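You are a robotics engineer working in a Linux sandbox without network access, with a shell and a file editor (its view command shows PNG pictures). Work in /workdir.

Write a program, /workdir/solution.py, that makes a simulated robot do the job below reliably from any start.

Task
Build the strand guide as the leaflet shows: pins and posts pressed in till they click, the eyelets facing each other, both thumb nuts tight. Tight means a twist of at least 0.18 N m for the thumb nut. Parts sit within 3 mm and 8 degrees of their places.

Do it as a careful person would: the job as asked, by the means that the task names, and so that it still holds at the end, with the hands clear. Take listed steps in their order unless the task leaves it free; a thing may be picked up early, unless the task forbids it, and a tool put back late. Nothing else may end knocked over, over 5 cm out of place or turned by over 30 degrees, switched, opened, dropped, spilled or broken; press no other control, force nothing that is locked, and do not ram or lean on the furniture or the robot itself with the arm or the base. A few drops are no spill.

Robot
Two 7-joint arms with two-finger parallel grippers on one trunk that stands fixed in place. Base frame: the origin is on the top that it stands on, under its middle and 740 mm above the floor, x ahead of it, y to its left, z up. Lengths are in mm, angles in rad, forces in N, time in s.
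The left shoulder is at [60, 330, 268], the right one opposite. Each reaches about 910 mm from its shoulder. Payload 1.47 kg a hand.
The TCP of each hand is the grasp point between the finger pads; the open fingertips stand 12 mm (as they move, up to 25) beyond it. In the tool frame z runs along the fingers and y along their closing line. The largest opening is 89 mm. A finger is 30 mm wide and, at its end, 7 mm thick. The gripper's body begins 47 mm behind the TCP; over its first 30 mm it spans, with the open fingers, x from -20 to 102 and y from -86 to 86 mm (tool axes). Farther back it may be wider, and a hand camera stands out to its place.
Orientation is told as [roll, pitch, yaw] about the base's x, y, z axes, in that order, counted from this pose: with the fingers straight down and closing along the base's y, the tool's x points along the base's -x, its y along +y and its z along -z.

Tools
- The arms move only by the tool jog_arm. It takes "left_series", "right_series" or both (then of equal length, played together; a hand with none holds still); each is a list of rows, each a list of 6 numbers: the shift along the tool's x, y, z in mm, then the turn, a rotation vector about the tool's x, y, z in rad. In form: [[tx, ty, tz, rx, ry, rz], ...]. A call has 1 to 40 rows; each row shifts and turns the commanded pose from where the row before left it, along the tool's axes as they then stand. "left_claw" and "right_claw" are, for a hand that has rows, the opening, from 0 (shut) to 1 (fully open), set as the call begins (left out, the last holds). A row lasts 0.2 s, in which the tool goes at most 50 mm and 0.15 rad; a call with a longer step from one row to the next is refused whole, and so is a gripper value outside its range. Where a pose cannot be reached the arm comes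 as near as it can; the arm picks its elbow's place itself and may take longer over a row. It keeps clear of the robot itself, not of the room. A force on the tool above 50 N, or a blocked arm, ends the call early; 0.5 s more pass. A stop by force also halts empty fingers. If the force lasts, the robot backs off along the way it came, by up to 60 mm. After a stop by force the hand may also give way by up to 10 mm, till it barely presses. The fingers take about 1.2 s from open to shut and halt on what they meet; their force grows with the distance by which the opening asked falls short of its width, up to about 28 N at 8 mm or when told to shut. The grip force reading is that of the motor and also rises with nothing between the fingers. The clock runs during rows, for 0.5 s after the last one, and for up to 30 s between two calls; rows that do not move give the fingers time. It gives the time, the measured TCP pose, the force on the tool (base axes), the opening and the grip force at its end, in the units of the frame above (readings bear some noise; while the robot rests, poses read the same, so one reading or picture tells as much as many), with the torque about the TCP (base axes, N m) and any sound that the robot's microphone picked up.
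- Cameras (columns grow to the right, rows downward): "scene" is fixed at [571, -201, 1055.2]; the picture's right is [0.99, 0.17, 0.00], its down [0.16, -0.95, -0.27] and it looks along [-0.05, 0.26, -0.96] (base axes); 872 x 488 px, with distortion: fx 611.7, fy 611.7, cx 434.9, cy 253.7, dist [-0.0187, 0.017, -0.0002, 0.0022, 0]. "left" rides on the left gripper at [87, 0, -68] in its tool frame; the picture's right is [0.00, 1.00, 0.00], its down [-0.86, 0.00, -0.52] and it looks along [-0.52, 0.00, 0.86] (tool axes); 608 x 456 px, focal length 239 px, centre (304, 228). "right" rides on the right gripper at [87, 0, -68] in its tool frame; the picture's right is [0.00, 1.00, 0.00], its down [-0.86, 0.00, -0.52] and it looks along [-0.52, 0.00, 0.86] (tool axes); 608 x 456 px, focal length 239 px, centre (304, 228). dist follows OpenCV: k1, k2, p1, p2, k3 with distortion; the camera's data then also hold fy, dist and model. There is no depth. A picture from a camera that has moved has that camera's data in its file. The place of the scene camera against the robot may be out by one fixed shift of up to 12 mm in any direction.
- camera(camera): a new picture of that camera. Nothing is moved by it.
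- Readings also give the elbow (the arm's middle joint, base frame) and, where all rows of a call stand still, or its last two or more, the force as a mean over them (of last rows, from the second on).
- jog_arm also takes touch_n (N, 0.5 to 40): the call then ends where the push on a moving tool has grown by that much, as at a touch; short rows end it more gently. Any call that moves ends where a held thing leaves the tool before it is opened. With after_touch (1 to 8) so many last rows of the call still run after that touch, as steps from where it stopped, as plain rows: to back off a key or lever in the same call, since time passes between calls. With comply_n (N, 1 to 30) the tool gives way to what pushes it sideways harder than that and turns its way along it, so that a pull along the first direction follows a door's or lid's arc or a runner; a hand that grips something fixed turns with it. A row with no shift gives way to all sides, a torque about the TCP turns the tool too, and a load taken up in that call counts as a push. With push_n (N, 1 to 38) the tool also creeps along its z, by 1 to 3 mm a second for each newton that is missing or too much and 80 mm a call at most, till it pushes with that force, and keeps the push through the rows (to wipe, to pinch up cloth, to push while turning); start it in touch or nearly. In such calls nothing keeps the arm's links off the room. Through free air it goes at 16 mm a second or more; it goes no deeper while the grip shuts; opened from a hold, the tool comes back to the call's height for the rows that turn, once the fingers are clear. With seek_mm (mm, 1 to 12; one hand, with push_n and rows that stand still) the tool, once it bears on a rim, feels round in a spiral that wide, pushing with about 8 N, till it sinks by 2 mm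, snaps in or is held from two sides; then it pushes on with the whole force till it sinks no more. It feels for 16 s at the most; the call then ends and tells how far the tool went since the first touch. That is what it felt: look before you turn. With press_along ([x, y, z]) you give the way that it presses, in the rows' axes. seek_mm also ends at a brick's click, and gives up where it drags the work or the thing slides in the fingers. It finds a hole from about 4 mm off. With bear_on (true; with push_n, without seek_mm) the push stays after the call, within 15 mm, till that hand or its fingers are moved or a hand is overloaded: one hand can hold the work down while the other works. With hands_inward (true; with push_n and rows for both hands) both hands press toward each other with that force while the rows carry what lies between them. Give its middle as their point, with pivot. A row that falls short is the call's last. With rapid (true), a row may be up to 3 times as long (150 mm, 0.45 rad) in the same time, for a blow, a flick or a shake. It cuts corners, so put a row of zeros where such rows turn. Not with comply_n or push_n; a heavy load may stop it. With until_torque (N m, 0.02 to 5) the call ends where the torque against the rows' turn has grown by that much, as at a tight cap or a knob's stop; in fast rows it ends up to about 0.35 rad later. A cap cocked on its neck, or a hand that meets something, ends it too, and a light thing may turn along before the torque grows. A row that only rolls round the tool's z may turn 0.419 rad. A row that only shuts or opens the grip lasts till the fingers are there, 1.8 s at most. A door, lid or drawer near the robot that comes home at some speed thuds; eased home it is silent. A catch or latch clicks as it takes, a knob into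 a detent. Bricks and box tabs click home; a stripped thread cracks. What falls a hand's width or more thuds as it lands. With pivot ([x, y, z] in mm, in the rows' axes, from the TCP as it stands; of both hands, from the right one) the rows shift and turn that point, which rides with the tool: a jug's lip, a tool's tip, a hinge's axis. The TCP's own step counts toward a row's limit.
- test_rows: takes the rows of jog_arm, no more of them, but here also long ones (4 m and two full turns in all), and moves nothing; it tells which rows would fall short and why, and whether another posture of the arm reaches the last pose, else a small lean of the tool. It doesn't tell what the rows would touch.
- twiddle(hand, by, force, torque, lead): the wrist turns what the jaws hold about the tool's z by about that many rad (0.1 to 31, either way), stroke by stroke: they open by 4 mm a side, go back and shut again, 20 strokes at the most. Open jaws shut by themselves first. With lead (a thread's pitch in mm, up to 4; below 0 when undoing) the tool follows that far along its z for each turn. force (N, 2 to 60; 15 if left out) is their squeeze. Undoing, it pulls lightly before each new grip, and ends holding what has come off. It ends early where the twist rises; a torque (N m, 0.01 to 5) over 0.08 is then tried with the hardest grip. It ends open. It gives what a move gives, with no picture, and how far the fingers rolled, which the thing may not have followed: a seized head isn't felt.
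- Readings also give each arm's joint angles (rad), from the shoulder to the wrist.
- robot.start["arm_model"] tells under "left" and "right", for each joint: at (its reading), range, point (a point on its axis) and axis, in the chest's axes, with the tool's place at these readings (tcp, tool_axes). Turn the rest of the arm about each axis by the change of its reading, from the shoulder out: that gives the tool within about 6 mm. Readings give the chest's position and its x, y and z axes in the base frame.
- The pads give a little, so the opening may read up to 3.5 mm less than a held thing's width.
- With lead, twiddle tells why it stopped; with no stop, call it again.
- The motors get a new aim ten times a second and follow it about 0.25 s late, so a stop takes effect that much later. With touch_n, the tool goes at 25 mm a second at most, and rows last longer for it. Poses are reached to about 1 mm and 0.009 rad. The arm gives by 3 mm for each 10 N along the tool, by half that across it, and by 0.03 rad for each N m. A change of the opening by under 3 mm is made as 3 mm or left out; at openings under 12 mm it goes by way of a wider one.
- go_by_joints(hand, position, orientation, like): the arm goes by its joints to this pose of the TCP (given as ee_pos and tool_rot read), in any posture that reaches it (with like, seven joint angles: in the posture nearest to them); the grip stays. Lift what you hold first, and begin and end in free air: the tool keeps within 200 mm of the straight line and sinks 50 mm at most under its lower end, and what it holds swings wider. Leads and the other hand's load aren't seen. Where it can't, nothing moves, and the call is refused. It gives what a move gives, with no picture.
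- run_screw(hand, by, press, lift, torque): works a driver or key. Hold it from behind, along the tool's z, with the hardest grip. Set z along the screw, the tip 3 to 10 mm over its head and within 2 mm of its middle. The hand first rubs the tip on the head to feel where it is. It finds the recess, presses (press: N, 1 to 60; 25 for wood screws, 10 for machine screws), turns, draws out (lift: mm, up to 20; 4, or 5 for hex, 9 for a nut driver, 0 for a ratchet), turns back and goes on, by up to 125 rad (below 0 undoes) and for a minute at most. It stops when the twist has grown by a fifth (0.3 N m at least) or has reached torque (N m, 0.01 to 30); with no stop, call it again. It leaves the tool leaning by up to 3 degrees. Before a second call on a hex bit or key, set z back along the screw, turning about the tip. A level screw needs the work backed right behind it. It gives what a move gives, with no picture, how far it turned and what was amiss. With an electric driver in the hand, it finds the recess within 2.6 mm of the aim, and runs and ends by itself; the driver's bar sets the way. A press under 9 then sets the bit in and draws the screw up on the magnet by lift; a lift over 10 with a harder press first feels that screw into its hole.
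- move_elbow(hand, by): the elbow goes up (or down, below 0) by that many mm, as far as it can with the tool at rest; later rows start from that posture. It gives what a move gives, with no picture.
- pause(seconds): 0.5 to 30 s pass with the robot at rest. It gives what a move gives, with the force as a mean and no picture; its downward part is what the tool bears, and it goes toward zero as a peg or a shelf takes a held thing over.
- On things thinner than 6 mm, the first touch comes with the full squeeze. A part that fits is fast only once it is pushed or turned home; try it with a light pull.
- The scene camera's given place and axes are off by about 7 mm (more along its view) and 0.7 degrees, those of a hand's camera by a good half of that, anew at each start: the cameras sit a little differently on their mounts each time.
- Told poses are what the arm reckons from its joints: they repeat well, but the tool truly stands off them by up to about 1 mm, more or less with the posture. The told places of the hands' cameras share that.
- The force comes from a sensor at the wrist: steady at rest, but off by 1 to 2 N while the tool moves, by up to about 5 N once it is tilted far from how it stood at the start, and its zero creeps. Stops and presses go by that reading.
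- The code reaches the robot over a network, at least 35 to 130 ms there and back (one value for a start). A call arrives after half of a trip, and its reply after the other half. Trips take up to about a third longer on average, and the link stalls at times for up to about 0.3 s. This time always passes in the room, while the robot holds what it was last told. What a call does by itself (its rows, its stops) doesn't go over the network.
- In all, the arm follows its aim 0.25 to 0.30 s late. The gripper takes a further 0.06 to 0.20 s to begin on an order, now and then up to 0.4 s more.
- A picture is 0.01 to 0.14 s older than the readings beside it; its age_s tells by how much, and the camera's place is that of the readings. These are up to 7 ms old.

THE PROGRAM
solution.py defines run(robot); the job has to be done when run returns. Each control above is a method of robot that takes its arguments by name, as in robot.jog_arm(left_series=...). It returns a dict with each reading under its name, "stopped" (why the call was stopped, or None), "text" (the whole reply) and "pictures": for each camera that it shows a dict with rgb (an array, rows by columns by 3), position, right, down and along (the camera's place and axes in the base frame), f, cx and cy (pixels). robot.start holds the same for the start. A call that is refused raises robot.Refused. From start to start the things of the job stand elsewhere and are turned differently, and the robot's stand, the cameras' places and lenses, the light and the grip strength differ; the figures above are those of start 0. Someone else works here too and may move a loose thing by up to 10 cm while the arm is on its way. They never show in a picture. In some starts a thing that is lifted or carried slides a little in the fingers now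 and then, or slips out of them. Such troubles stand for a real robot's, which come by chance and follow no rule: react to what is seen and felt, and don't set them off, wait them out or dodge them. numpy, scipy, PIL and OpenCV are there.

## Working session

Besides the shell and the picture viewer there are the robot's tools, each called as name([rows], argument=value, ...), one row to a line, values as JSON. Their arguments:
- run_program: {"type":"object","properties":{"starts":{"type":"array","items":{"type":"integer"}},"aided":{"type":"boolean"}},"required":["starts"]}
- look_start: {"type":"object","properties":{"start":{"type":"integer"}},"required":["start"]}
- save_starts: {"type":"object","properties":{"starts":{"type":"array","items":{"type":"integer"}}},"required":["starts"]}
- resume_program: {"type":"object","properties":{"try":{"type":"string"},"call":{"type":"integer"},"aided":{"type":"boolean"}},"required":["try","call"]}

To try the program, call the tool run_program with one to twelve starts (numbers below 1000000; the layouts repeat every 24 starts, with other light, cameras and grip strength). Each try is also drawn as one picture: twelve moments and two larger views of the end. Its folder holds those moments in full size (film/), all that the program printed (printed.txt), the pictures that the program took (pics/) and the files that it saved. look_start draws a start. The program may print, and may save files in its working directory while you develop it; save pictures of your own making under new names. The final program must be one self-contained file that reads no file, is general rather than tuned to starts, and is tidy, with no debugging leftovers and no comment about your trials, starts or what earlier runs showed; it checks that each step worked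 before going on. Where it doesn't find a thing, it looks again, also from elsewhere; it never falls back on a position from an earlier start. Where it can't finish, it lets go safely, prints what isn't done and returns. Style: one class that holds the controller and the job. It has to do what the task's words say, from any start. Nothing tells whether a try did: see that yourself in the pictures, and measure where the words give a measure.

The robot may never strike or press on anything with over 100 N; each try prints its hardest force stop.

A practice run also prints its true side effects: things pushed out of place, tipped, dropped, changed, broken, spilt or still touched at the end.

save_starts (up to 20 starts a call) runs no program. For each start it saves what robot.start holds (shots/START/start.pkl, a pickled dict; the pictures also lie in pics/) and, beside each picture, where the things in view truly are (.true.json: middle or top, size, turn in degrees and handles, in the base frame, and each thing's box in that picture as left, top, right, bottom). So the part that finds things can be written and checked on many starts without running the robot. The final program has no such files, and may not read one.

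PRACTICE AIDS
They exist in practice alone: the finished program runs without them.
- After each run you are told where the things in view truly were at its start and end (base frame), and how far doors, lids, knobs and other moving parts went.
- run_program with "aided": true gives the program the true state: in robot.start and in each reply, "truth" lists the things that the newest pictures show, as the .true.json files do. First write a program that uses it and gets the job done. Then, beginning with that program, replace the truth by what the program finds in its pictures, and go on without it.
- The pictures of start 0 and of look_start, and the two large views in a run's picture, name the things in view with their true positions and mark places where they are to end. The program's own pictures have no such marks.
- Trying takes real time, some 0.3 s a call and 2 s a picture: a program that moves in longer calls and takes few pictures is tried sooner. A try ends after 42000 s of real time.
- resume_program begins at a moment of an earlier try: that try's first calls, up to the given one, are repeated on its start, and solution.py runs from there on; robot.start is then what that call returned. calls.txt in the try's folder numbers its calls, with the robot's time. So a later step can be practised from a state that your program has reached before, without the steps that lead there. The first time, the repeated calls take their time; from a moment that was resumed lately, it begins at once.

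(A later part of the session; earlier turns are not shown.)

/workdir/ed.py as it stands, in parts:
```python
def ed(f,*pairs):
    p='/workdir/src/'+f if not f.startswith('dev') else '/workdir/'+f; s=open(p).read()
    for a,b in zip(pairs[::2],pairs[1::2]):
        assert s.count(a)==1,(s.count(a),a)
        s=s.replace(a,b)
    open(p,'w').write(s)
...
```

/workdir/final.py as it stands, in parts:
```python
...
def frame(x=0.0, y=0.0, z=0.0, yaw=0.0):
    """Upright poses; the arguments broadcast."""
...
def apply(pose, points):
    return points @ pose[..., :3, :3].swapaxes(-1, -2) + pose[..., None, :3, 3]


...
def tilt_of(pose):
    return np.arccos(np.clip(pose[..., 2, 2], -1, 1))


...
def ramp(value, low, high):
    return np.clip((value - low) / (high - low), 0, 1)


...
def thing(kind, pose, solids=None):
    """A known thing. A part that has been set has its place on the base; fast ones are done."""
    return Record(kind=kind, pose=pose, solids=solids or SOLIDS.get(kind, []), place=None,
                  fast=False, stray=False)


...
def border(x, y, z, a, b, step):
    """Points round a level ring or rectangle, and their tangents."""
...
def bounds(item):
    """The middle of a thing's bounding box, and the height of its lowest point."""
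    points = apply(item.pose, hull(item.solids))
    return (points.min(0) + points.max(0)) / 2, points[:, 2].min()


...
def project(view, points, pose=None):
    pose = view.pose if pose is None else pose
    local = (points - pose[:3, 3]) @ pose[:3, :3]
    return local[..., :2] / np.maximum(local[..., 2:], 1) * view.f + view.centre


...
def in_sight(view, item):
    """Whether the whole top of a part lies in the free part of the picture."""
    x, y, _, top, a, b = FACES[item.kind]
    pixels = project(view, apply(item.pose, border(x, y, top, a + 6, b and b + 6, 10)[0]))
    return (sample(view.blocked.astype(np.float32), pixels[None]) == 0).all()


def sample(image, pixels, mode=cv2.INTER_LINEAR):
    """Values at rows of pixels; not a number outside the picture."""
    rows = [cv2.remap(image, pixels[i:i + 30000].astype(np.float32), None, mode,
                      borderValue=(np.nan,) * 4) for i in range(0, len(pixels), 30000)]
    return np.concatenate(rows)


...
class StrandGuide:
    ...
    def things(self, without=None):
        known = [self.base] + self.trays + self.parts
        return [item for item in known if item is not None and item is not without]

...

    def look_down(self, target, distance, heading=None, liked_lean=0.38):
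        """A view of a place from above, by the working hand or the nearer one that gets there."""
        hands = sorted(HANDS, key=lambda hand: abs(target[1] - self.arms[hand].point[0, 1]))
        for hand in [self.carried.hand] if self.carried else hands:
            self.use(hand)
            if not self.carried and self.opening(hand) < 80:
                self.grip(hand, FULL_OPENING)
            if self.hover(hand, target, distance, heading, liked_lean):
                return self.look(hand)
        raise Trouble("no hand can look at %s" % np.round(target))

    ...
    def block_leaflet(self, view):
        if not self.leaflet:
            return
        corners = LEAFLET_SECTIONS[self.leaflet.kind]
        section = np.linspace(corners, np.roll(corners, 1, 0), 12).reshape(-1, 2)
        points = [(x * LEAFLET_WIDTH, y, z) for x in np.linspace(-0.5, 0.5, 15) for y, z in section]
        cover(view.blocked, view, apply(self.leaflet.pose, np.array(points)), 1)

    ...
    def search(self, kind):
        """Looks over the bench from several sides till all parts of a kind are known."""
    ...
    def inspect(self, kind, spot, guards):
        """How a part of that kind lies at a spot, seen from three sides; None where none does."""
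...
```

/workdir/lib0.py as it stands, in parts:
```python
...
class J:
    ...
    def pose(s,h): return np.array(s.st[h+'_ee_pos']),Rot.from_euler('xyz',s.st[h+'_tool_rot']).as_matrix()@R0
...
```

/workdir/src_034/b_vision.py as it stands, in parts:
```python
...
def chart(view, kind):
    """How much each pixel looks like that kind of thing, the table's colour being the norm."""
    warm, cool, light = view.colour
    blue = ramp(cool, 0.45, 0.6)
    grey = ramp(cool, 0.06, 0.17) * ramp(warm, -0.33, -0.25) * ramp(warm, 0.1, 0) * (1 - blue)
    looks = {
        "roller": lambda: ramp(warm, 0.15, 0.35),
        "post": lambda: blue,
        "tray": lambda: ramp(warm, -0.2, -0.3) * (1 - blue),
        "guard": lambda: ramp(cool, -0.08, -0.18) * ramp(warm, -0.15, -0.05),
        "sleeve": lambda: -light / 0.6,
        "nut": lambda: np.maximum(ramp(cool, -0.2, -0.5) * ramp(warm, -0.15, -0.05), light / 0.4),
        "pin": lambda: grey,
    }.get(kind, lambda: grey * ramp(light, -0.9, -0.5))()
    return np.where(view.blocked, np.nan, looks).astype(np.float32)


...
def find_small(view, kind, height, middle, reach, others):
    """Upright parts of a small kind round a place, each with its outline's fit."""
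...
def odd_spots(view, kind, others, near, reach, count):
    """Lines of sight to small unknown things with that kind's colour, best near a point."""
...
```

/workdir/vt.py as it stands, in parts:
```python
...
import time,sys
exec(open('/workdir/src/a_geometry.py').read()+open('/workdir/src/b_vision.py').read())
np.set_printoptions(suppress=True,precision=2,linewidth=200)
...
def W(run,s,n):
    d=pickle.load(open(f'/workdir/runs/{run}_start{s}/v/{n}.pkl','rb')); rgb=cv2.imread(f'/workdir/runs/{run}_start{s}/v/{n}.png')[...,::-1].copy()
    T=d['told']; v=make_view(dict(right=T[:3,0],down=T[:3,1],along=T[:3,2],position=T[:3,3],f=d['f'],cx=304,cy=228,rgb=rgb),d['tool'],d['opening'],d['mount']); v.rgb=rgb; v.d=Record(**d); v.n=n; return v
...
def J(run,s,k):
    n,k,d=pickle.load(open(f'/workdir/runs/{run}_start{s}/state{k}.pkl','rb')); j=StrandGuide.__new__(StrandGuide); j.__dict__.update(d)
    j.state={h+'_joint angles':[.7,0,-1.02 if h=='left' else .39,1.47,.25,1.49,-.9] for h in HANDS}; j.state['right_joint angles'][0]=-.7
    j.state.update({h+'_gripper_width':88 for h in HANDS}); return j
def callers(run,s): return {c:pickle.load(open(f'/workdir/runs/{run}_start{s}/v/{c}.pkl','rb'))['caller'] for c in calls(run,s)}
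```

run_program(starts=[101,102])

```text
start 101: the program ran to its end; ended at 1103 s after 603 calls; force stops 0; side effects: none; picture: runs/036_start101/film.png
truly, at the start (base frame, mm): strand guide base middle [432.0, 139.0, 29.0], turned 43.0 degrees; grooved roller middle [265.0, -270.0, 11.0], turned 36.0 degrees; grooved roller middle [330.0, -222.0, 11.0], turned 36.0 degrees; grooved roller middle [394.0, -175.0, 11.0], turned 36.0 degrees; grooved roller middle [253.0, -186.0, 11.0], turned 36.0 degrees; grooved roller middle [318.0, -138.0, 11.0], turned 36.0 degrees; spacer sleeve middle [773.0, 202.0, 15.0], turned 49.0 degrees; spacer sleeve middle [815.0, 250.0, 15.0], turned 49.0 degrees; roller guard middle [679.0, 327.0, 33.0], turned 49.0 degrees; axle pin middle [151.0, -149.0, 25.0], turned 36.0 degrees; axle pin middle [192.0, -119.0, 25.0], turned 36.0 degrees; axle pin middle [232.0, -89.0, 25.0], turned 36.0 degrees; axle pin middle [272.0, -60.0, 25.0], turned 36.0 degrees; axle pin middle [313.0, -30.0, 25.0], turned 36.0 degrees; eyelet post middle [722.0, 242.0, 22.0], turned 49.0 degrees; thumb nut middle [724.0, 161.0, 12.0], turned 49.0 degrees
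truly, at the end (base frame, mm): strand guide base middle [430.0, 140.0, 29.0], turned 43.0 degrees; grooved roller middle [397.0, 88.0, 31.0], turned 79.0 degrees; grooved roller middle [441.0, 129.0, 31.0], turned -141.0 degrees; grooved roller middle [396.0, 132.0, 31.0], turned 10.0 degrees; grooved roller middle [485.0, 169.0, 31.0], turned -161.0 degrees; grooved roller middle [441.0, 173.0, 31.0], turned -21.0 degrees; spacer sleeve middle [463.0, 215.0, 29.0], turned -68.0 degrees; spacer sleeve middle [353.0, 113.0, 29.0], turned -38.0 degrees; roller guard middle [429.0, 142.0, 52.0], turned 43.0 degrees; axle pin middle [397.0, 87.0, 28.0], turned 122.0 degrees; axle pin middle [441.0, 128.0, 28.0], turned -52.0 degrees; axle pin middle [485.0, 169.0, 28.0], turned -81.0 degrees; axle pin middle [397.0, 132.0, 28.0], turned 1.0 degrees; axle pin middle [440.0, 173.0, 28.0], turned 150.0 degrees; eyelet post middle [507.0, 213.0, 25.0], turned 43.0 degrees; thumb nut middle [463.0, 215.0, 53.0], turned 180.0 degrees

start 102: the program ran to its end; ended at 1156 s after 632 calls; force stops 0; side effects: none; picture: runs/036_start102/film.png
truly, at the start (base frame, mm): strand guide base middle [343.0, 117.0, 29.0], turned 51.0 degrees; grooved roller middle [209.0, -282.0, 11.0], turned 46.0 degrees; grooved roller middle [265.0, -224.0, 11.0], turned 46.0 degrees; grooved roller middle [320.0, -166.0, 11.0], turned 46.0 degrees; grooved roller middle [183.0, -201.0, 11.0], turned 46.0 degrees; grooved roller middle [238.0, -143.0, 11.0], turned 46.0 degrees; spacer sleeve middle [719.0, 179.0, 15.0], turned 54.0 degrees; spacer sleeve middle [756.0, 231.0, 15.0], turned 54.0 degrees; roller guard middle [614.0, 296.0, 33.0], turned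 54.0 degrees; axle pin middle [76.0, -182.0, 25.0], turned 46.0 degrees; axle pin middle [111.0, -146.0, 25.0], turned 46.0 degrees; axle pin middle [146.0, -110.0, 25.0], turned 46.0 degrees; axle pin middle [180.0, -74.0, 25.0], turned 46.0 degrees; axle pin middle [215.0, -38.0, 25.0], turned 46.0 degrees; eyelet post middle [664.0, 216.0, 22.0], turned 54.0 degrees; thumb nut middle [673.0, 135.0, 12.0], turned 54.0 degrees
truly, at the end (base frame, mm): strand guide base middle [341.0, 119.0, 29.0], turned 50.0 degrees; grooved roller middle [315.0, 63.0, 31.0], turned 35.0 degrees; grooved roller middle [392.0, 154.0, 31.0], turned -135.0 degrees; grooved roller middle [309.0, 107.0, 31.0], turned -164.0 degrees; grooved roller middle [354.0, 108.0, 31.0], turned 16.0 degrees; grooved roller middle [348.0, 153.0, 31.0], turned -15.0 degrees; spacer sleeve middle [366.0, 197.0, 29.0], turned -116.0 degrees; spacer sleeve middle [268.0, 83.0, 29.0], turned -67.0 degrees; roller guard middle [338.0, 121.0, 52.0], turned 50.0 degrees; axle pin middle [315.0, 63.0, 28.0], turned -15.0 degrees; axle pin middle [354.0, 109.0, 28.0], turned 46.0 degrees; axle pin middle [392.0, 155.0, 28.0], turned -133.0 degrees; axle pin middle [309.0, 107.0, 28.0], turned 166.0 degrees; axle pin middle [348.0, 153.0, 28.0], turned 135.0 degrees; eyelet post middle [410.0, 200.0, 25.0], turned -131.0 degrees; thumb nut middle [365.0, 197.0, 53.0], turned -176.0 degrees
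Setback: the fingers met something beside the nut.
```

View /workdir/runs/036_start101/film.png

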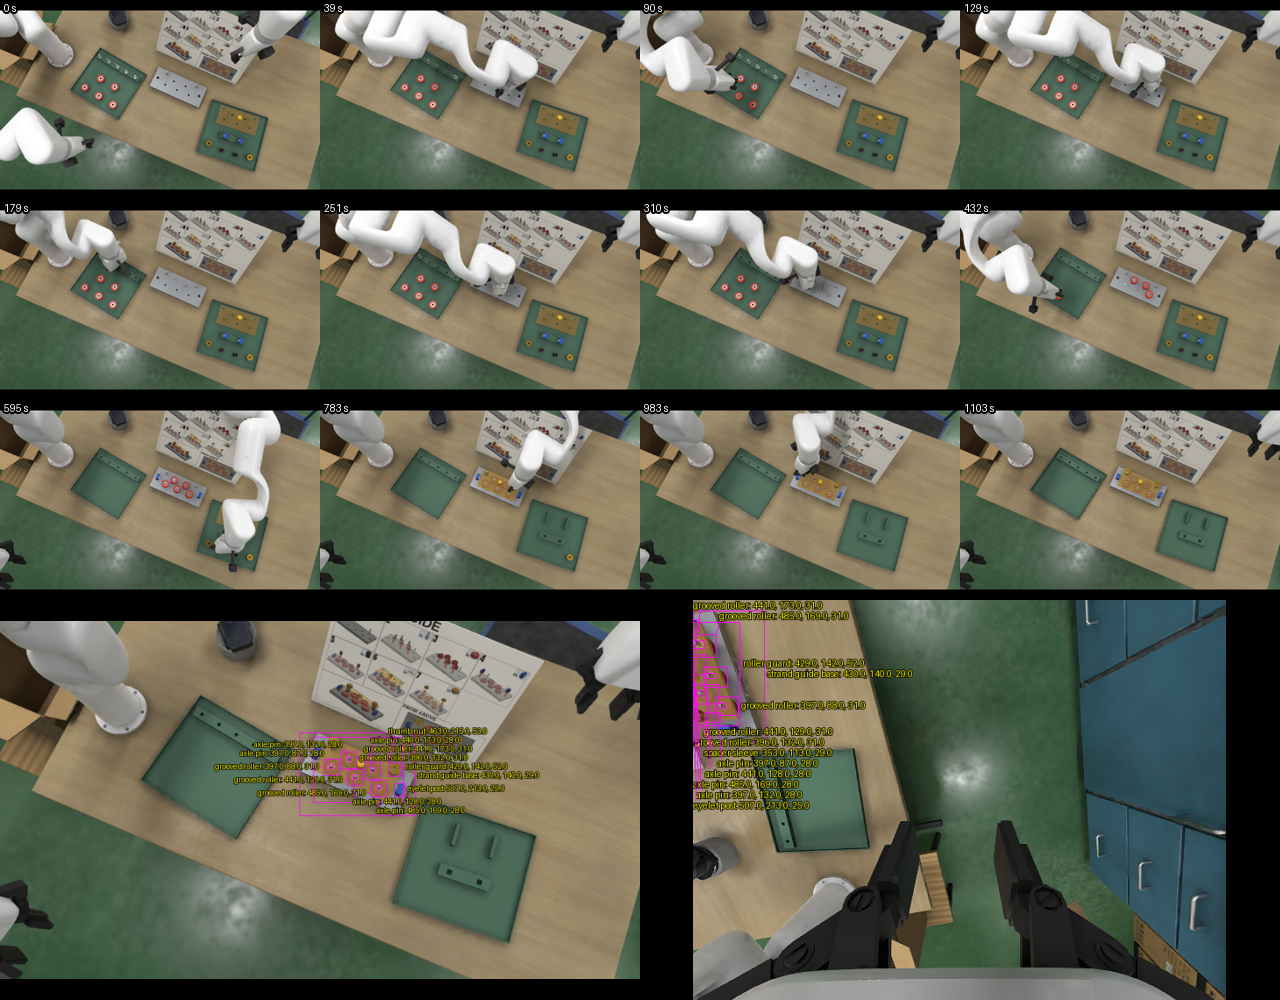

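```bash
cd /workdir; grep -h "^# stray" runs/03[2-5]_start*/log.txt | grep -v "None None None" | sed -E 's/\[[^]]*\]//' | awk '{k=$3; if ($4=="None") print k, "MISSED", $0; else print k, ($10=="None"?"FALSE":"true"), $5, $7, $9, $12,$14,$15,$16}' | sort | awk '{printf "%s; ", $0} NR%4==0{print ""}' | cut -c1-260
```

```text
guard true 0 0.61 1.00 0 (0.4 -0.4 -0.0); guard true 0 0.67 1.00 0 (1.2 -1.2 2.0); nut FALSE 31 0.47 0.89    ; nut true 180 0.50 0.96 180 (0.9 -0.9 4.1); 
nut true 80 0.20 0.95 90 (-0.4 0.7 2.2); nut true 93 0.24 0.94 90 (1.3 -1.2 -0.0); pin FALSE 113 0.32 0.93    ; pin FALSE 70 0.32 0.98    ; 
pin FALSE 70 0.34 0.97    ; pin FALSE 70 0.35 0.96    ; pin FALSE 70 0.35 0.96    ; pin FALSE 70 0.35 0.97    ; 
pin FALSE 70 0.36 0.97    ; pin FALSE 71 0.31 0.96    ; pin FALSE 71 0.36 0.97    ; pin FALSE 71 0.36 0.97    ; 
pin true 0 0.29 0.75 14 (1.2 -0.9 -0.7); pin true 0 0.36 1.00 0 (-0.2 0.9 -0.3); pin true 0 0.39 0.99 0 (-0.7 1.6 0.2); pin true 0 0.50 0.78 0 (-0.2 0.2 -1.1); 
pin true 0 0.50 0.90 0 (-0.5 -0.0 -1.3); pin true 100 0.26 0.89 100 (0.3 -0.1 0.6); pin true 100 0.27 0.86 100 (-0.1 0.0 -0.3); pin true 100 0.27 1.00 100 (-0.3 0.9 0.8); 
pin true 100 0.30 0.80 100 (0.9 -0.1 1.7); pin true 100 0.30 0.90 100 (0.1 -0.1 0.3); pin true 100 0.32 0.90 100 (-0.3 0.3 0.0); pin true 100 0.33 0.90 100 (-0.7 -0.1 -0.2); 
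pin true 100 0.34 0.88 100 (-0.4 1.1 -0.2); pin true 100 0.34 0.89 100 (0.8 0.1 0.1); pin true 100 0.35 0.88 100 (0.5 -1.1 0.6); pin true 100 0.36 0.91 100 (-1.8 0.3 0.6); 
pin true 100 0.38 0.91 100 (0.4 0.0 0.2); pin true 100 0.39 0.89 100 (0.6 -0.5 -0.5); pin true 101 0.24 0.76 100 (-1.6 -0.4 0.3); pin true 101 0.27 1.00 100 (-0.8 0.7 0.3); 
pin true 101 0.28 1.00 100 (-0.1 1.4 1.3); pin true 101 0.33 0.91 100 (-0.1 0.0 -0.2); pin true 101 0.35 0.89 100 (-0.7 0.4 -0.3); pin true 102 0.27 0.85 100 (-0.7 -0.3 -0.4); 
pin true 102 0.28 0.83 100 (-0.4 -0.1 -1.1); pin true 102 0.30 0.84 100 (-1.4 0.2 -0.6); pin true 102 0.32 0.82 100 (0.0 -1.9 0.2); pin true 102 0.33 0.84 100 (-0.6 1.2 -0.2); 
pin true 102 0.33 0.91 100 (-0.2 0.3 -0.4); pin true 102 0.33 0.91 100 (-0.8 0.3 -0.2); pin true 102 0.34 0.87 100 (-0.1 -0.2 0.5); pin true 102 0.34 0.90 100 (-0.0 -0.1 -0.6); 
pin true 102 0.36 0.94 100 (-1.1 -0.2 0.5); pin true 103 0.32 0.88 100 (-0.4 1.1 0.2); pin true 103 0.33 0.83 100 (0.0 -0.9 0.4); pin true 103 0.34 0.90 100 (0.2 0.6 -0.2); 
pin true 112 0.36 0.95 112 (-0.2 -1.3 0.5); pin true 124 0.29 0.89 126 (-0.6 0.8 0.3); pin true 130 0.28 0.89 128 (0.2 1.0 -0.8); pin true 31 0.21 0.95 148 (-4.1 3.4 16.9); 
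pin true 32 0.29 0.84 148 (-2.2 7.1 12.9); pin true 62 0.34 0.98 65 (0.2 0.6 -0.2); pin true 68 0.23 0.96 71 (10.5 8.3 -0.7); pin true 69 0.31 0.98 72 (-1.2 0.2 -0.8); 
pin true 70 0.36 0.96 74 (0.6 0.6 -0.4); pin true 71 0.38 0.97 74 (0.3 0.5 -0.7); pin true 75 0.25 0.90 82 (-1.0 0.2 0.7); pin true 76 0.34 0.96 77 (1.6 0.2 -1.8); 
pin true 91 0.24 0.79 100 (-2.9 2.0 1.2); pin true 92 0.21 0.83 100 (-0.1 -1.5 0.9); pin true 93 0.18 0.70 100 (-16.6 1.4 -1.9); pin true 95 0.25 0.84 100 (0.9 0.5 1.3); 
pin true 95 0.31 0.89 100 (-0.0 1.0 1.0); pin true 95 0.36 0.88 97 (0.0 0.3 0.3); pin true 96 0.30 0.88 100 (-0.9 0.2 0.6); pin true 96 0.32 0.82 100 (-0.3 -0.7 0.1); 
pin true 96 0.34 0.89 100 (-0.7 -0.1 0.5); pin true 97 0.24 1.00 100 (0.2 1.0 1.1); pin true 97 0.29 0.87 100 (-1.2 1.0 0.6); pin true 99 0.24 0.83 100 (-0.0 0.9 0.3); 
pin true 99 0.24 0.98 100 (11.9 11.6 4.2); pin true 99 0.25 0.77 100 (-0.4 1.0 0.9); pin true 99 0.26 0.89 100 (0.8 -0.3 0.6); pin true 99 0.29 0.87 100 (0.3 0.1 0.3); 
pin true 99 0.29 0.88 100 (-0.1 -0.6 0.2); pin true 99 0.31 0.89 100 (1.2 0.6 1.1); pin true 99 0.35 0.96 100 (0.1 0.3 -0.0); pin true 99 0.36 0.92 100 (0.6 1.1 -0.2); 
post FALSE 180 0.30 0.90    ; post FALSE 180 0.30 0.91    ; post FALSE 180 0.30 0.91    ; post FALSE 180 0.31 0.90    ; 
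post FALSE 180 0.31 0.90    ; post FALSE 180 0.31 0.91    ; post FALSE 180 0.31 0.91    ; post FALSE 180 0.31 0.91    ; 
post FALSE 180 0.32 0.91    ; post FALSE 84 0.54 0.96    ; post FALSE 91 0.57 0.96    ; post FALSE 91 0.57 0.98    ; 
post FALSE 92 0.56 0.96    ; post FALSE 92 0.61 0.97    ; post FALSE 93 0.57 0.95    ; post true 0 0.52 0.81 0 (-0.8 -0.4 -0.1); 
post true 89 0.56 0.95 90 (0.4 -2.9 -0.0); post true 89 0.57 0.97 90 (2.9 1.1 0.9); post true 90 0.53 0.94 90 (2.5 0.5 1.2); post true 91 0.58 0.96 90 (-2.3 -2.0 0.4); 
post true 92 0.56 0.95 90 (-1.5 1.9 2.6); post true 92 0.56 0.97 90 (0.3 1.0 1.4); post true 92 0.59 0.96 90 (0.5 0.8 1.4); roller FALSE 0 0.65 0.93    ; 
roller true 0 0.67 0.92 0 (0.2 -1.1 -0.0); roller true 0 0.69 0.89 0 (0.8 -1.2 -0.0); roller true 0 0.69 0.90 180 (0.6 0.2 -0.9); roller true 0 0.69 0.92 0 (-0.1 -0.2 -1.0); 
roller true 0 0.71 0.92 180 (-0.8 0.7 0.3); roller true 0 0.71 0.96 180 (0.7 0.8 -1.0); roller true 0 0.72 0.94 0 (0.3 -0.1 -0.8); roller true 0 0.72 0.95 0 (-0.2 -0.8 -0.9); 
roller true 0 0.73 0.94 0 (-0.1 -0.4 -1.0); roller true 0 0.73 0.95 180 (-0.3 -0.0 -0.7); roller true 0 0.74 0.94 180 (1.1 0.3 -0.6); roller true 0 0.75 0.93 0 (-0.7 0.4 -0.4); 
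roller true 0 0.75 0.97 0 (-0.4 0.4 -0.1); roller true 20 0.67 0.93 20 (1.6 0.7 -0.7); roller true 24 0.64 0.96 22 (-0.3 -0.8 -0.5); roller true 30 0.62 0.95 29 (-0.2 -0.1 -0.9); 
roller true 91 0.26 0.80 90 (-1.2 3.4 -0.2); sleeve FALSE 61 0.23 0.76    ; sleeve FALSE 61 0.25 0.76    ; sleeve FALSE 61 0.25 0.76    ; 
sleeve FALSE 69 0.28 0.78    ; sleeve FALSE 69 0.28 0.79    ; sleeve FALSE 70 0.31 0.77    ; sleeve FALSE 71 0.27 0.78    ; 
sleeve FALSE 74 0.28 0.83    ; sleeve FALSE 88 0.22 0.67    ; sleeve true 0 0.66 1.00 0 (1.5 -0.8 2.6); sleeve true 0 0.73 1.00 180 (0.2 -0.7 -0.4); 
sleeve true 68 0.39 1.00 68 (1.2 -1.1 0.0); sleeve true 88 0.56 1.00 90 (0.7 -1.2 0.1); sleeve true 89 0.58 0.99 90 (0.1 -1.0 -0.2); sleeve true 92 0.49 0.95 90 (0.1 -0.5 -0.8); 
```

```bash
cd /workdir; grep -h "leaflet(" runs/03[2-5]_start*/log.txt | cut -c1-260 | head -8; awk '/==== step 10/,/==== step 11/' runs/035_start4/log.txt | grep "^#" | cut -c1-170 | head -40
```

```text
# survey leaflet(304.4 195.6 0.0 42.8° f0.72) base(455.7 134.2 0.0 35.5° f0.41) tray(745.9 285.5 0.0 33.8° f0.62) tray(288.4 -187.0 0.0 33.9° f0.58) rack(241.7 -114.1 0.0 33.9° f0.00) rack(756.6 269.6 0.0 34.2° f0.00) post(727.1 249.6 5.0 34.3° f0.53) post(786
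# survey leaflet(328.2 209.1 0.0 49.7° f0.76) base(434.9 126.0 0.0 48.5° f0.39) tray(273.7 -165.7 0.0 35.4° f0.60) tray(732.8 287.6 0.0 57.6° f0.55) rack(225.2 -94.5 0.0 35.4° f0.00) rack(749.3 277.4 0.0 57.6° f0.00) post(767.4 305.9 5.0 54.0° f0.48) post(731.
# survey leaflet(334.9 236.7 0.0 46.2° f0.69) base(376.1 151.1 0.0 43.8° f0.36) tray(665.6 273.0 0.0 -138.8° f0.55) tray(205.3 -148.3 0.0 46.4° f0.51) rack(142.6 -89.8 0.0 46.9° f0.00) rack(681.7 260.8 0.0 41.0° f0.00) post(654.7 237.5 5.0 42.2° f0.54) post(70
# survey leaflet(303.6 195.2 0.0 42.8° f0.73) base(455.6 134.2 0.0 35.5° f0.41) tray(746.0 285.4 0.0 33.8° f0.61) tray(287.9 -187.0 0.0 33.8° f0.58) post(727.3 249.8 5.0 35.6° f0.49) post(786.3 289.0 5.0 33.9° f0.49) guard(709.3 341.3 20.0 33.9° f0.65) sleeve(
# survey leaflet(327.0 210.2 0.0 49.2° f0.75) base(434.9 126.0 0.0 48.5° f0.39) tray(274.9 -165.1 0.0 34.9° f0.60) tray(732.2 287.8 0.0 57.5° f0.56) post(767.5 306.2 5.0 53.9° f0.48) post(730.3 247.2 5.0 59.1° f0.36) guard(677.1 323.8 20.0 57.5° f0.60) sleeve(
# survey leaflet(308.5 3.8 0.0 99.5° f0.68) base(432.7 104.1 0.0 86.7° f0.42) tray(523.8 -209.4 0.0 80.0° f0.65) tray(610.5 417.9 0.0 96.5° f0.60) post(536.4 375.4 5.0 98.0° f0.50) post(528.7 443.6 5.0 93.8° f0.48) guard(443.0 399.9 0.0 96.6° f0.58) sleeve(593
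# survey leaflet(346.0 253.2 0.0 46.3° f0.77) base(366.3 108.1 0.0 61.3° f0.40) tray(206.3 -155.7 0.0 48.3° f0.62) tray(664.4 256.9 0.0 36.5° f0.62) post(649.2 219.9 5.0 38.3° f0.54) post(706.4 261.6 5.0 37.5° f0.47) guard(627.0 310.2 20.0 36.5° f0.62) sleeve(
# survey leaflet(314.1 197.9 0.0 46.5° f0.69) base(445.4 161.7 0.0 44.9° f0.38) tray(295.3 -181.9 0.0 33.2° f0.61) tray(736.9 290.1 0.0 -125.9° f0.59) post(732.2 251.8 5.0 56.9° f0.48) post(772.1 307.0 5.0 43.5° f0.40) guard(683.5 329.5 20.0 54.0° f0.68) sleev
# ==== step 10 post (106, 0) after call 481
# plan post(658.8 222.3 5.0 39.8° f0.52) left True cost 5.5 lean -0.20 head 40 set
# dropping post
# TROUBLE the post has left the fingers
# base True base(349.4 118.9 0.0 53.4° f0.36) true-est [-1.4  1.1  0. ] tilt 0 yaw 53.0
# plan post(715.4 265.5 5.0 39.4° f0.43) left True cost 0.6 lean 0.00 head 39 set
# base True base(350.0 120.2 0.0 53.5° f0.36) true-est [-2.  -0.2  0. ] tilt 0 yaw 53.0
# base True base(350.1 120.5 0.0 53.5° f0.36) true-est [-2.1 -0.5  0. ] tilt 0 yaw 53.0
# load post(413.5 204.7 29.9 -126.4° f0.43) true-est [-75.5 210.2 -39.6] tilt 90 yaw 141.0
# feed level 48.6
# base True base(349.9 120.0 0.0 53.5° f0.36) true-est [-1.9 -0.   0. ] tilt 0 yaw 53.0
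# confirm post(413.0 205.2 8.0 53.5° f0.43) true-est [-75.  209.8 -17.7] tilt 90 yaw 141.0 
# ==== step 11 post (-106, 0) after call 608
```

```bash
cd /workdir; awk '/==== step 10/,/==== step 11/' runs/035_start4/log.txt | cut -c1-170 | sed -n 10,32p; ls runs/035_start4/film | head -20; grep -h "^# survey" runs/035_start4/log.txt | cut -c1-200
```

```text
489 723s go_by l  [466.6 251.8 818.9] F[ 0.6  1.4 -1. ] w88.7 [2.46, 0.32, -2.54, 0.99, 0.09, 1.31, -0.04]  
490 724s go_by l  [443.4 304.3 839.7] F[ 0.7  1.2 -1. ] w88.7 [2.82, 0.31, -2.9, 1.0, 0.09, 1.31, -0.04]  
491 725s go_by l  [593.4 330.3 703.5] F[-0.1  0.5 -0.6] w88.7 [2.69, 0.01, -2.69, 1.01, 0.0, 1.29, 0.0]  
492 727s go_by l  [696.6 348.7 529.8] F[ 0.7  0.4 -0.2] w88.7 [2.68, -0.34, -2.53, 1.0, -0.19, 1.31, 0.09]  
493 730s jog_a l {'claw': 0.47} [697.1 347.6 528.9] F[ 0.9  0.4 -0.3] w41.6   
494 732s go_by l  [659.4 223.  129.3] F[ 0.2 -0.1  0. ] w41.6 [2.82, -0.78, -2.48, 1.34, -0.3, 1.28, 1.02]  
495 733s pause l  [659.9 223.5 129.8] F[ 0.6 -0.4  0.1] w41.6   
496 734s jog_a l  [660.2 223.8  89.8] F[ 0.4 -0.2  0.1] w41.6   
497 camera left
498 735s jog_a l  [660.8 223.9  77.5] F[0.5 0.5 0.2] w41.6   
499 736s jog_a l {'touch': 8} [661.2 223.5  62.4] F[0.5 0.  0.2] w41.6 [2.77, -0.93, -2.39, 1.37, -0.47, 1.2, 1.02]  
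500 738s jog_a l {'touch': 8} [661.  223.9  47.2] F[ 0.5 -0.2 -0.1] w41.6 [2.77, -0.95, -2.4, 1.37, -0.48, 1.17, 1.03]  
501 739s jog_a l {'claw': 0.0} [661.  223.8  47.4] F[ 0.6 -0.2  0.2] w26.0   
502 741s jog_a l  [661.  223.3 130.1] F[ 0.5 -0.1  0. ] w26.0   
503 745s go_by l  [460.1 209.6 130. ] F[ 0.6  0.1 -0.4] w26.0 [2.72, 0.09, -2.6, 2.49, 0.77, 0.74, -1.86]  
504 746s pause l  [460.3 209.3 130. ] F[ 0.6  0.1 -0.4] w26.0   
# dropping post
505 748s jog_a l {'claw': 1.0} [446.4 195.3 135.3] F[0.5 0.1 0. ] w88.7   
# TROUBLE the post has left the fingers
506 749s jog_a l  [446.4 195.3 135.3] F[0.6 0.1 0. ] w88.7   
507 751s jog_a r  [ 559.6 -429.8  449.4] F[-0.2  0.5 -0.2] w44.5   
508 752s go_by l  [365.6 171.5 185. ] F[ 0.2 -0.4  0.1] w88.7 [2.65, 0.46, -2.45, 2.52, 0.72, 1.18, -2.14]  
509 753s pause l  [365.9 171.6 184.9] F[ 0.4 -0.3 -0.1] w88.7   
00_0s.png
01_58s.png
02_115s.png
03_181s.png
04_279s.png
05_427s.png
06_688s.png
07_850s.png
08_1046s.png
09_1288s.png
10_1586s.png
11_1868s.png
# survey leaflet(265.9 166.6 0.0 46.9° f0.73) base(348.3 119.9 0.0 53.5° f0.36) tray(675.9 259.0 0.0 37.1° f0.59) tray(209.1 -174.1 0.0 39.9° f0.55) post(658.8 222.3 5.0 39.8° f0.52) post(715.4 265.5 
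```

View /workdir/runs/035_start4/film.png

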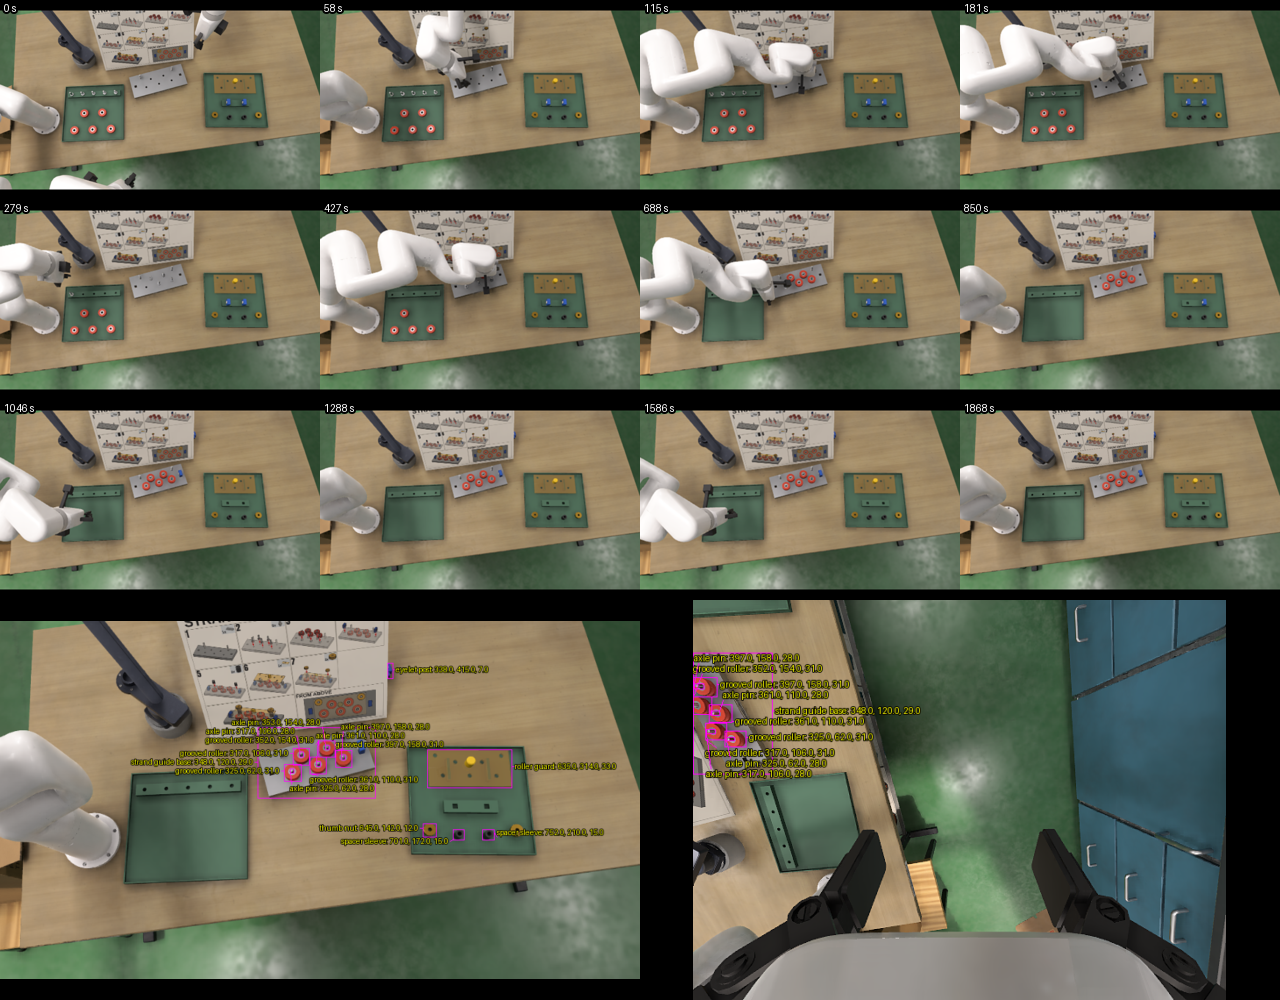

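```bash
cd /workdir; awk '/==== step 12/,/==== step 13/' runs/035_start13/log.txt | grep "^#\|camera\|claw': 1.0" | cut -c1-150 | head -40; cat > tmp/t1.py <<'E'
exec(open('vt.py').read())
cs=callers('035',13)
import re
L=open('runs/035_start13/log.txt').read()
n0=int(re.search(r'step 12 .* after call (\d+)',L).group(1))
ims=[]
for n,c in cs.items():
    if n>n0 and c=='look_down' and len(ims)<6:
        v=W('035',13,n); ims.append(cv2.putText(v.rgb.copy(),str(n),(5,20),0,0.7,(255,255,0),2))
cv2.imwrite('tmp/o.png',np.vstack([np.hstack(ims[:3]),np.hstack(ims[3:6])])[...,::-1])
E
OMP_NUM_THREADS=1 python3 - < tmp/t1.py
```

```text
# ==== step 12 sleeve (75, 32) after call 777
# plan sleeve(786.8 215.0 4.0 0.0° f0.57) left True cost 7.3 lean 0.52 head -60 set
793 camera left
# dropping sleeve
804 1185s jog_a l {'claw': 1.0} [775.5 201.6 137.4] F[ 0.5  0.  -0.8] w88.8   heard: thud
# TROUBLE the sleeve has left the fingers
809 camera left
# base True base(445.2 161.7 0.0 44.8° f0.38) true-est [0.8 0.3 0. ] tilt 0 yaw 45.0
812 camera left
815 camera left
818 camera left
821 camera left
# stray sleeve [732.6 248.4  18. ] tilt 88 fit 0.22 col 0.67 None None
# INSPECT ["sleeve", 812, [815, 818, 821], [732.6186293076371, 248.35518803936247, 18.0], null, null, null]
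# plan sleeve(726.7 255.7 6.1 -38.9° f0.22) left True cost 182.9 lean -0.00 head -128 free
# TROUBLE the fingers missed the sleeve
836 1232s jog_a l {'claw': 1.0} [727.9 239.8 129.3] F[ 0.9 -0.3 -0.4] w88.8   
839 camera left
# base True base(445.2 161.8 0.0 44.8° f0.38) true-est [0.8 0.2 0. ] tilt 0 yaw 45.0
842 camera left
845 camera left
848 camera left
851 camera left
# stray sleeve [733.  248.6  18. ] None None None
# INSPECT ["sleeve", 842, [845, 848, 851], [733.0102927033876, 248.62887506459103, 18.0], null, null, null]
854 camera left
857 camera left
860 camera left
# stray sleeve [773.7 304.   18. ] None None None
# INSPECT ["sleeve", 851, [854, 857, 860], [773.6702226442168, 304.00376567387025, 18.0], null, null, null]
863 camera left
866 camera left
869 camera left
872 camera left
875 camera left
# stray sleeve [564.2 246.3  14. ] tilt 74 fit 0.28 col 0.83 None None
# INSPECT ["sleeve", 866, [869, 872, 875], [564.1706834208903, 246.32657701607542, 14.0], null, null, null]
# plan sleeve(578.1 268.3 4.5 -117.9° f0.28) left True cost 83.9 lean -0.00 head 56 free
# TROUBLE the fingers missed the sleeve
887 1315s jog_a l {'claw': 1.0} [576.  265.7 129.9] F[ 0.3 -0.7 -0.6] w88.5   
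```

View /workdir/tmp/o.png

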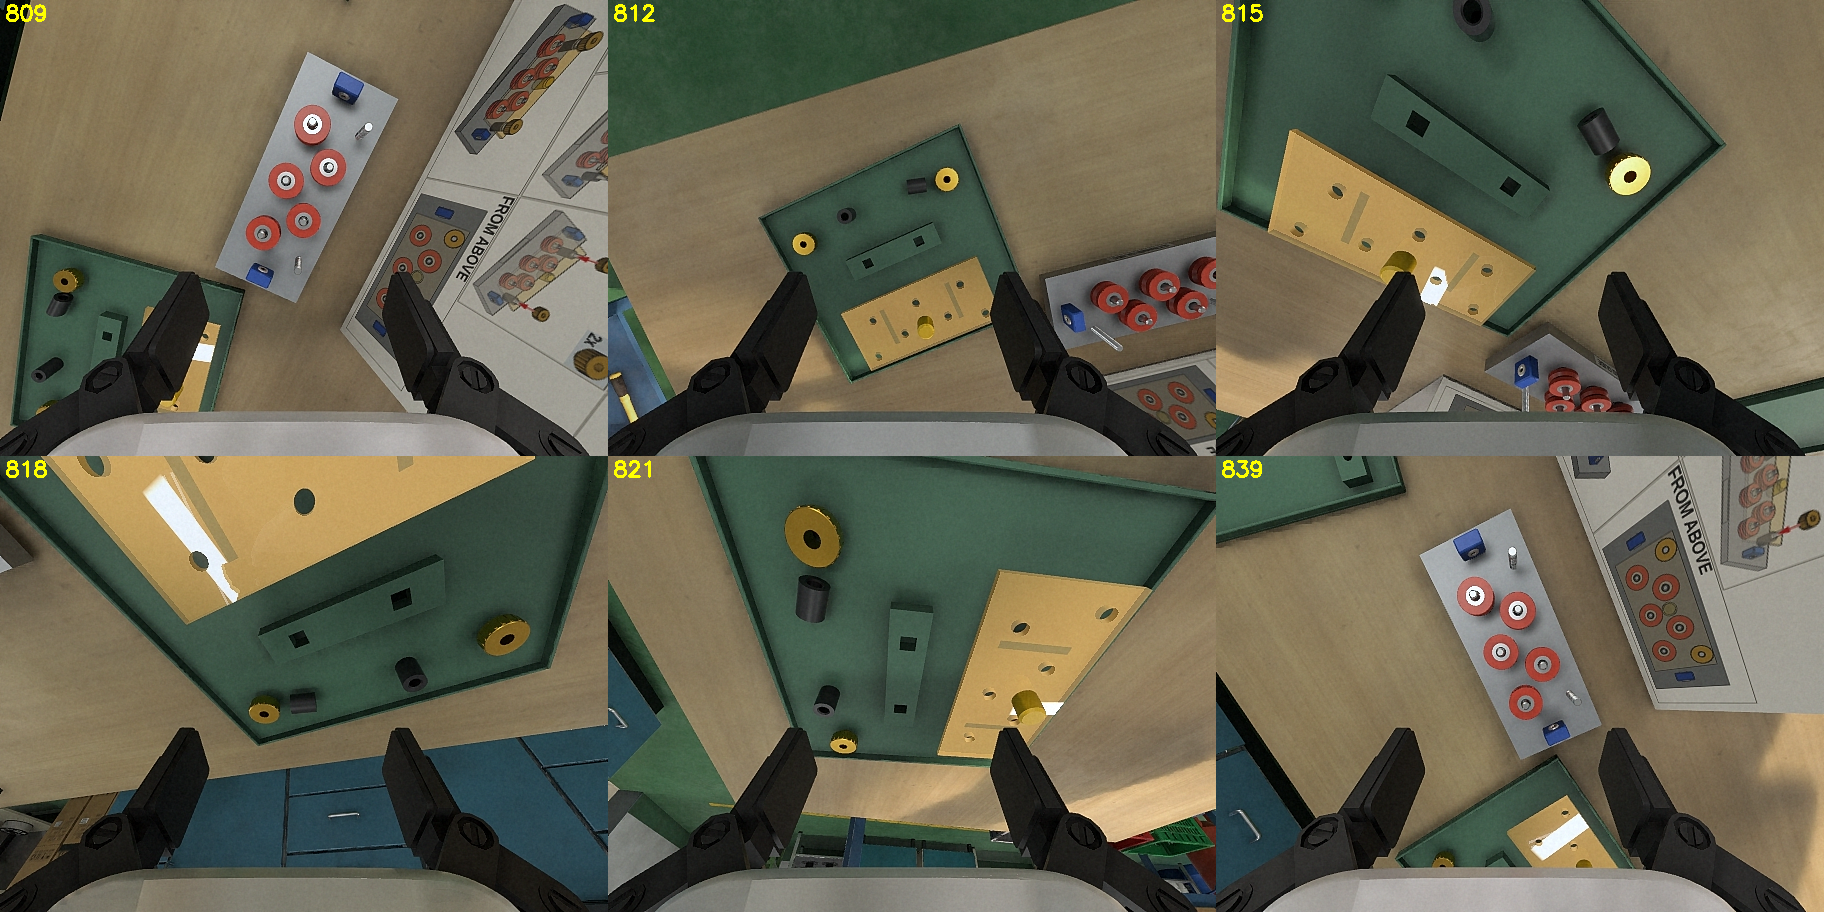

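```bash
cd /workdir; cat > tmp/t1.py <<'E'
exec(open('vt.py').read())
import re
for d in sorted(glob.glob('runs/03[45]_start*'))+sorted(glob.glob('runs/02[4-6]_start*'))[:14]:
    run,s=re.search(r'(\d+)_start(\d+)',d).groups(); s=int(s)
    try: cs=callers(run,s)
    except Exception as e: continue
    for n,c in cs.items():
        if c!='look_down': continue
        v=W(run,s,n)
        sl=[p for p in v.d.parts if p.kind=='sleeve' and not p.place and in_sight(v,p)]
        po=[p for p in v.d.parts if p.kind=='post' and not p.place]
        if len(sl)<2 and n>100: break
        if len(sl)<2:
            T=[t for t in v.d.truth or [] if t['name']=='spacer sleeve']
            sl=[thing('sleeve',frame(*t['centre'][:2],4)) for t in T]; sl=[p for p in sl if in_sight(v,p) and norm(v.pose[:2,3]-p.pose[:2,3])<170]
        if len(sl)<2: continue
        def col(P): 
            u=project(v,P)[None]; return np.array([np.nanmedian(sample(ch.astype(np.float32),u)) for ch in v.colour])
        a=col(np.vstack([apply(p.pose,border(0,0,22,7,0,2)[0]) for p in sl])); b=col(np.vstack([apply(p.pose,border(0,0,0,24,0,2)[0]) for p in sl]))
        print(run,s,n,'sleeve',a,'tray',b); break
v=W('035',13,812)
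for u in [(309,186),(238,215),(311,241),(260,263),(280,200)]: print(u,v.colour[:,u[1],u[0]])
E
OMP_NUM_THREADS=1 python3 - < tmp/t1.py
```

```text
035 13 41 sleeve [-0.17  0.23 -0.7 ] tray [-0.42  0.07 -0.3 ]
035 14 43 sleeve [-0.14  0.23 -0.71] tray [-0.42  0.07 -0.29]
035 20 41 sleeve [-0.15  0.23 -0.63] tray [-0.41  0.08 -0.27]
035 22 41 sleeve [-0.14  0.25 -0.7 ] tray [-0.42  0.08 -0.28]
035 23 41 sleeve [-0.16  0.23 -0.76] tray [-0.42  0.08 -0.39]
035 4 41 sleeve [-0.15  0.23 -0.86] tray [-0.42  0.07 -0.48]
024 0 41 sleeve [-0.15  0.24 -0.76] tray [-0.43  0.08 -0.3 ]
024 10 41 sleeve [-0.16  0.24 -0.7 ] tray [-0.43  0.08 -0.29]
024 11 41 sleeve [-0.15  0.24 -0.7 ] tray [-0.42  0.08 -0.33]
024 12 41 sleeve [-0.16  0.26 -0.76] tray [-0.42  0.09 -0.31]
024 15 41 sleeve [-0.14  0.24 -0.7 ] tray [-0.42  0.06 -0.26]
024 2 41 sleeve [-0.15  0.24 -0.66] tray [-0.41  0.08 -0.3 ]
024 3 41 sleeve [-0.15  0.25 -0.75] tray [-0.42  0.08 -0.31]
024 4 41 sleeve [-0.15  0.23 -0.85] tray [-0.42  0.07 -0.47]
024 5 41 sleeve [-0.14  0.24 -0.82] tray [-0.42  0.08 -0.38]
024 6 41 sleeve [-0.14  0.24 -0.83] tray [-0.41  0.07 -0.42]
024 7 41 sleeve [-0.16  0.24 -0.81] tray [-0.43  0.08 -0.38]
024 8 44 sleeve [-0.15  0.24 -0.66] tray [-0.42  0.08 -0.25]
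026 13 41 sleeve [-0.16  0.23 -0.7 ] tray [-0.43  0.07 -0.32]
(309, 186) [-0.14  0.25 -0.73]
(238, 215) [-0.25  0.12 -2.41]
(311, 241) [-0.32  0.13 -1.09]
(260, 263) [-0.31  0.11 -1.41]
(280, 200) [-0.43  0.07 -0.28]
```

```bash
cd /workdir; python3 - <<'E'
from ed import *
ed('b_vision.py','''        "sleeve": lambda: -light / 0.6,
''','''        "sleeve": lambda: grey * ramp(warm, -0.28, -0.2) * ramp(light, -0.3, -0.55),
''')
E
cat > tmp/t1.py <<'E'
exec(open('vt.py').read())
import re,json
for d in sorted(glob.glob('runs/03[45]_start*'))+sorted(glob.glob('runs/02[4-6]_start*'))[:14]:
    run,s=re.search(r'(\d+)_start(\d+)',d).groups(); s=int(s)
    try: cs=callers(run,s)
    except Exception as e: continue
    n=min(n for n,c in cs.items() if c=='look_down'); v=W(run,s,n)
    tr=max(v.d.trays,key=lambda t:t.pose[1,3])
    f=find_small(v,'sleeve',4,tr.pose[:3,3],180,[v.d.base]+v.d.trays)
    print(run,s,[(round(p.fit,2),round(float(p.colour),2)) for p in sorted(f,key=merit,reverse=True)[:4]])
for d in sorted(glob.glob('runs/035_start*')):
    run,s=re.search(r'(\d+)_start(\d+)',d).groups(); s=int(s); cnt=0
    for l in open(d+'/log.txt'):
        if l.startswith('# INSPECT ["sleeve"'):
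            cnt+=1
            if cnt>5: break
            kind,n,views,spot,c,tilt,yaw=json.loads(l[10:]); j=J(run,s,12); vs=[W(run,s,k) for k in views]
            for v in vs: v.hand=v.d.hand
            j.parts,j.base=vs[0].d.parts,vs[0].d.base; it=iter(vs); j.look_down=lambda *a: next(it)
            p=j.inspect(kind,np.array(spot),[])
            print(s,n,c,tilt,p and (round(np.degrees(tilt_of(p.pose))),round(p.fit,2),round(float(p.colour),2),bounds(p)[0]))
v=W('035',13,812); j=J('035',13,12); j.parts=v.d.parts; j.block_leaflet(v)
for r in odd_spots(v,'sleeve',j.things(),np.array([775,201,15.]),120,4): e=v.pose[:3,3]; print(e+r*(18-e[2])/r[2])
E
OMP_NUM_THREADS=1 python3 - < tmp/t1.py
```

```text
034 17 []
035 13 [(np.float64(0.59), 1.0), (np.float64(0.57), 0.99)]
035 14 [(np.float64(0.6), 1.0), (np.float64(0.56), 1.0)]
035 20 [(np.float64(0.6), 1.0), (np.float64(0.52), 0.95)]
035 22 [(np.float64(0.59), 1.0), (np.float64(0.54), 0.97)]
035 23 [(np.float64(0.55), 1.0), (np.float64(0.5), 0.99)]
035 4 [(np.float64(0.53), 1.0), (np.float64(0.53), 0.99)]
024 0 [(np.float64(0.59), 1.0), (np.float64(0.55), 1.0)]
024 10 [(np.float64(0.6), 1.0), (np.float64(0.55), 1.0), (np.float64(0.15), 0.45), (np.float64(0.11), 0.19)]
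024 11 [(np.float64(0.55), 1.0), (np.float64(0.47), 1.0), (np.float64(0.01), 0.01)]
024 12 [(np.float64(0.63), 1.0), (np.float64(0.53), 0.99)]
024 15 [(np.float64(0.57), 1.0), (np.float64(0.51), 0.99), (np.float64(0.32), 0.0)]
024 2 [(np.float64(0.64), 1.0), (np.float64(0.55), 0.99)]
024 3 [(np.float64(0.64), 1.0), (np.float64(0.62), 1.0)]
024 4 [(np.float64(0.56), 0.99), (np.float64(0.53), 1.0)]
024 5 [(np.float64(0.63), 1.0), (np.float64(0.58), 1.0)]
024 6 [(np.float64(0.62), 1.0), (np.float64(0.57), 1.0)]
024 7 [(np.float64(0.59), 0.98), (np.float64(0.57), 1.0)]
024 8 [(np.float64(0.56), 0.99), (np.float64(0.52), 0.99)]Traceback (most recent call last):
  File "<stdin>", line 7, in <module>
ValueError: min() iterable argument is empty
```

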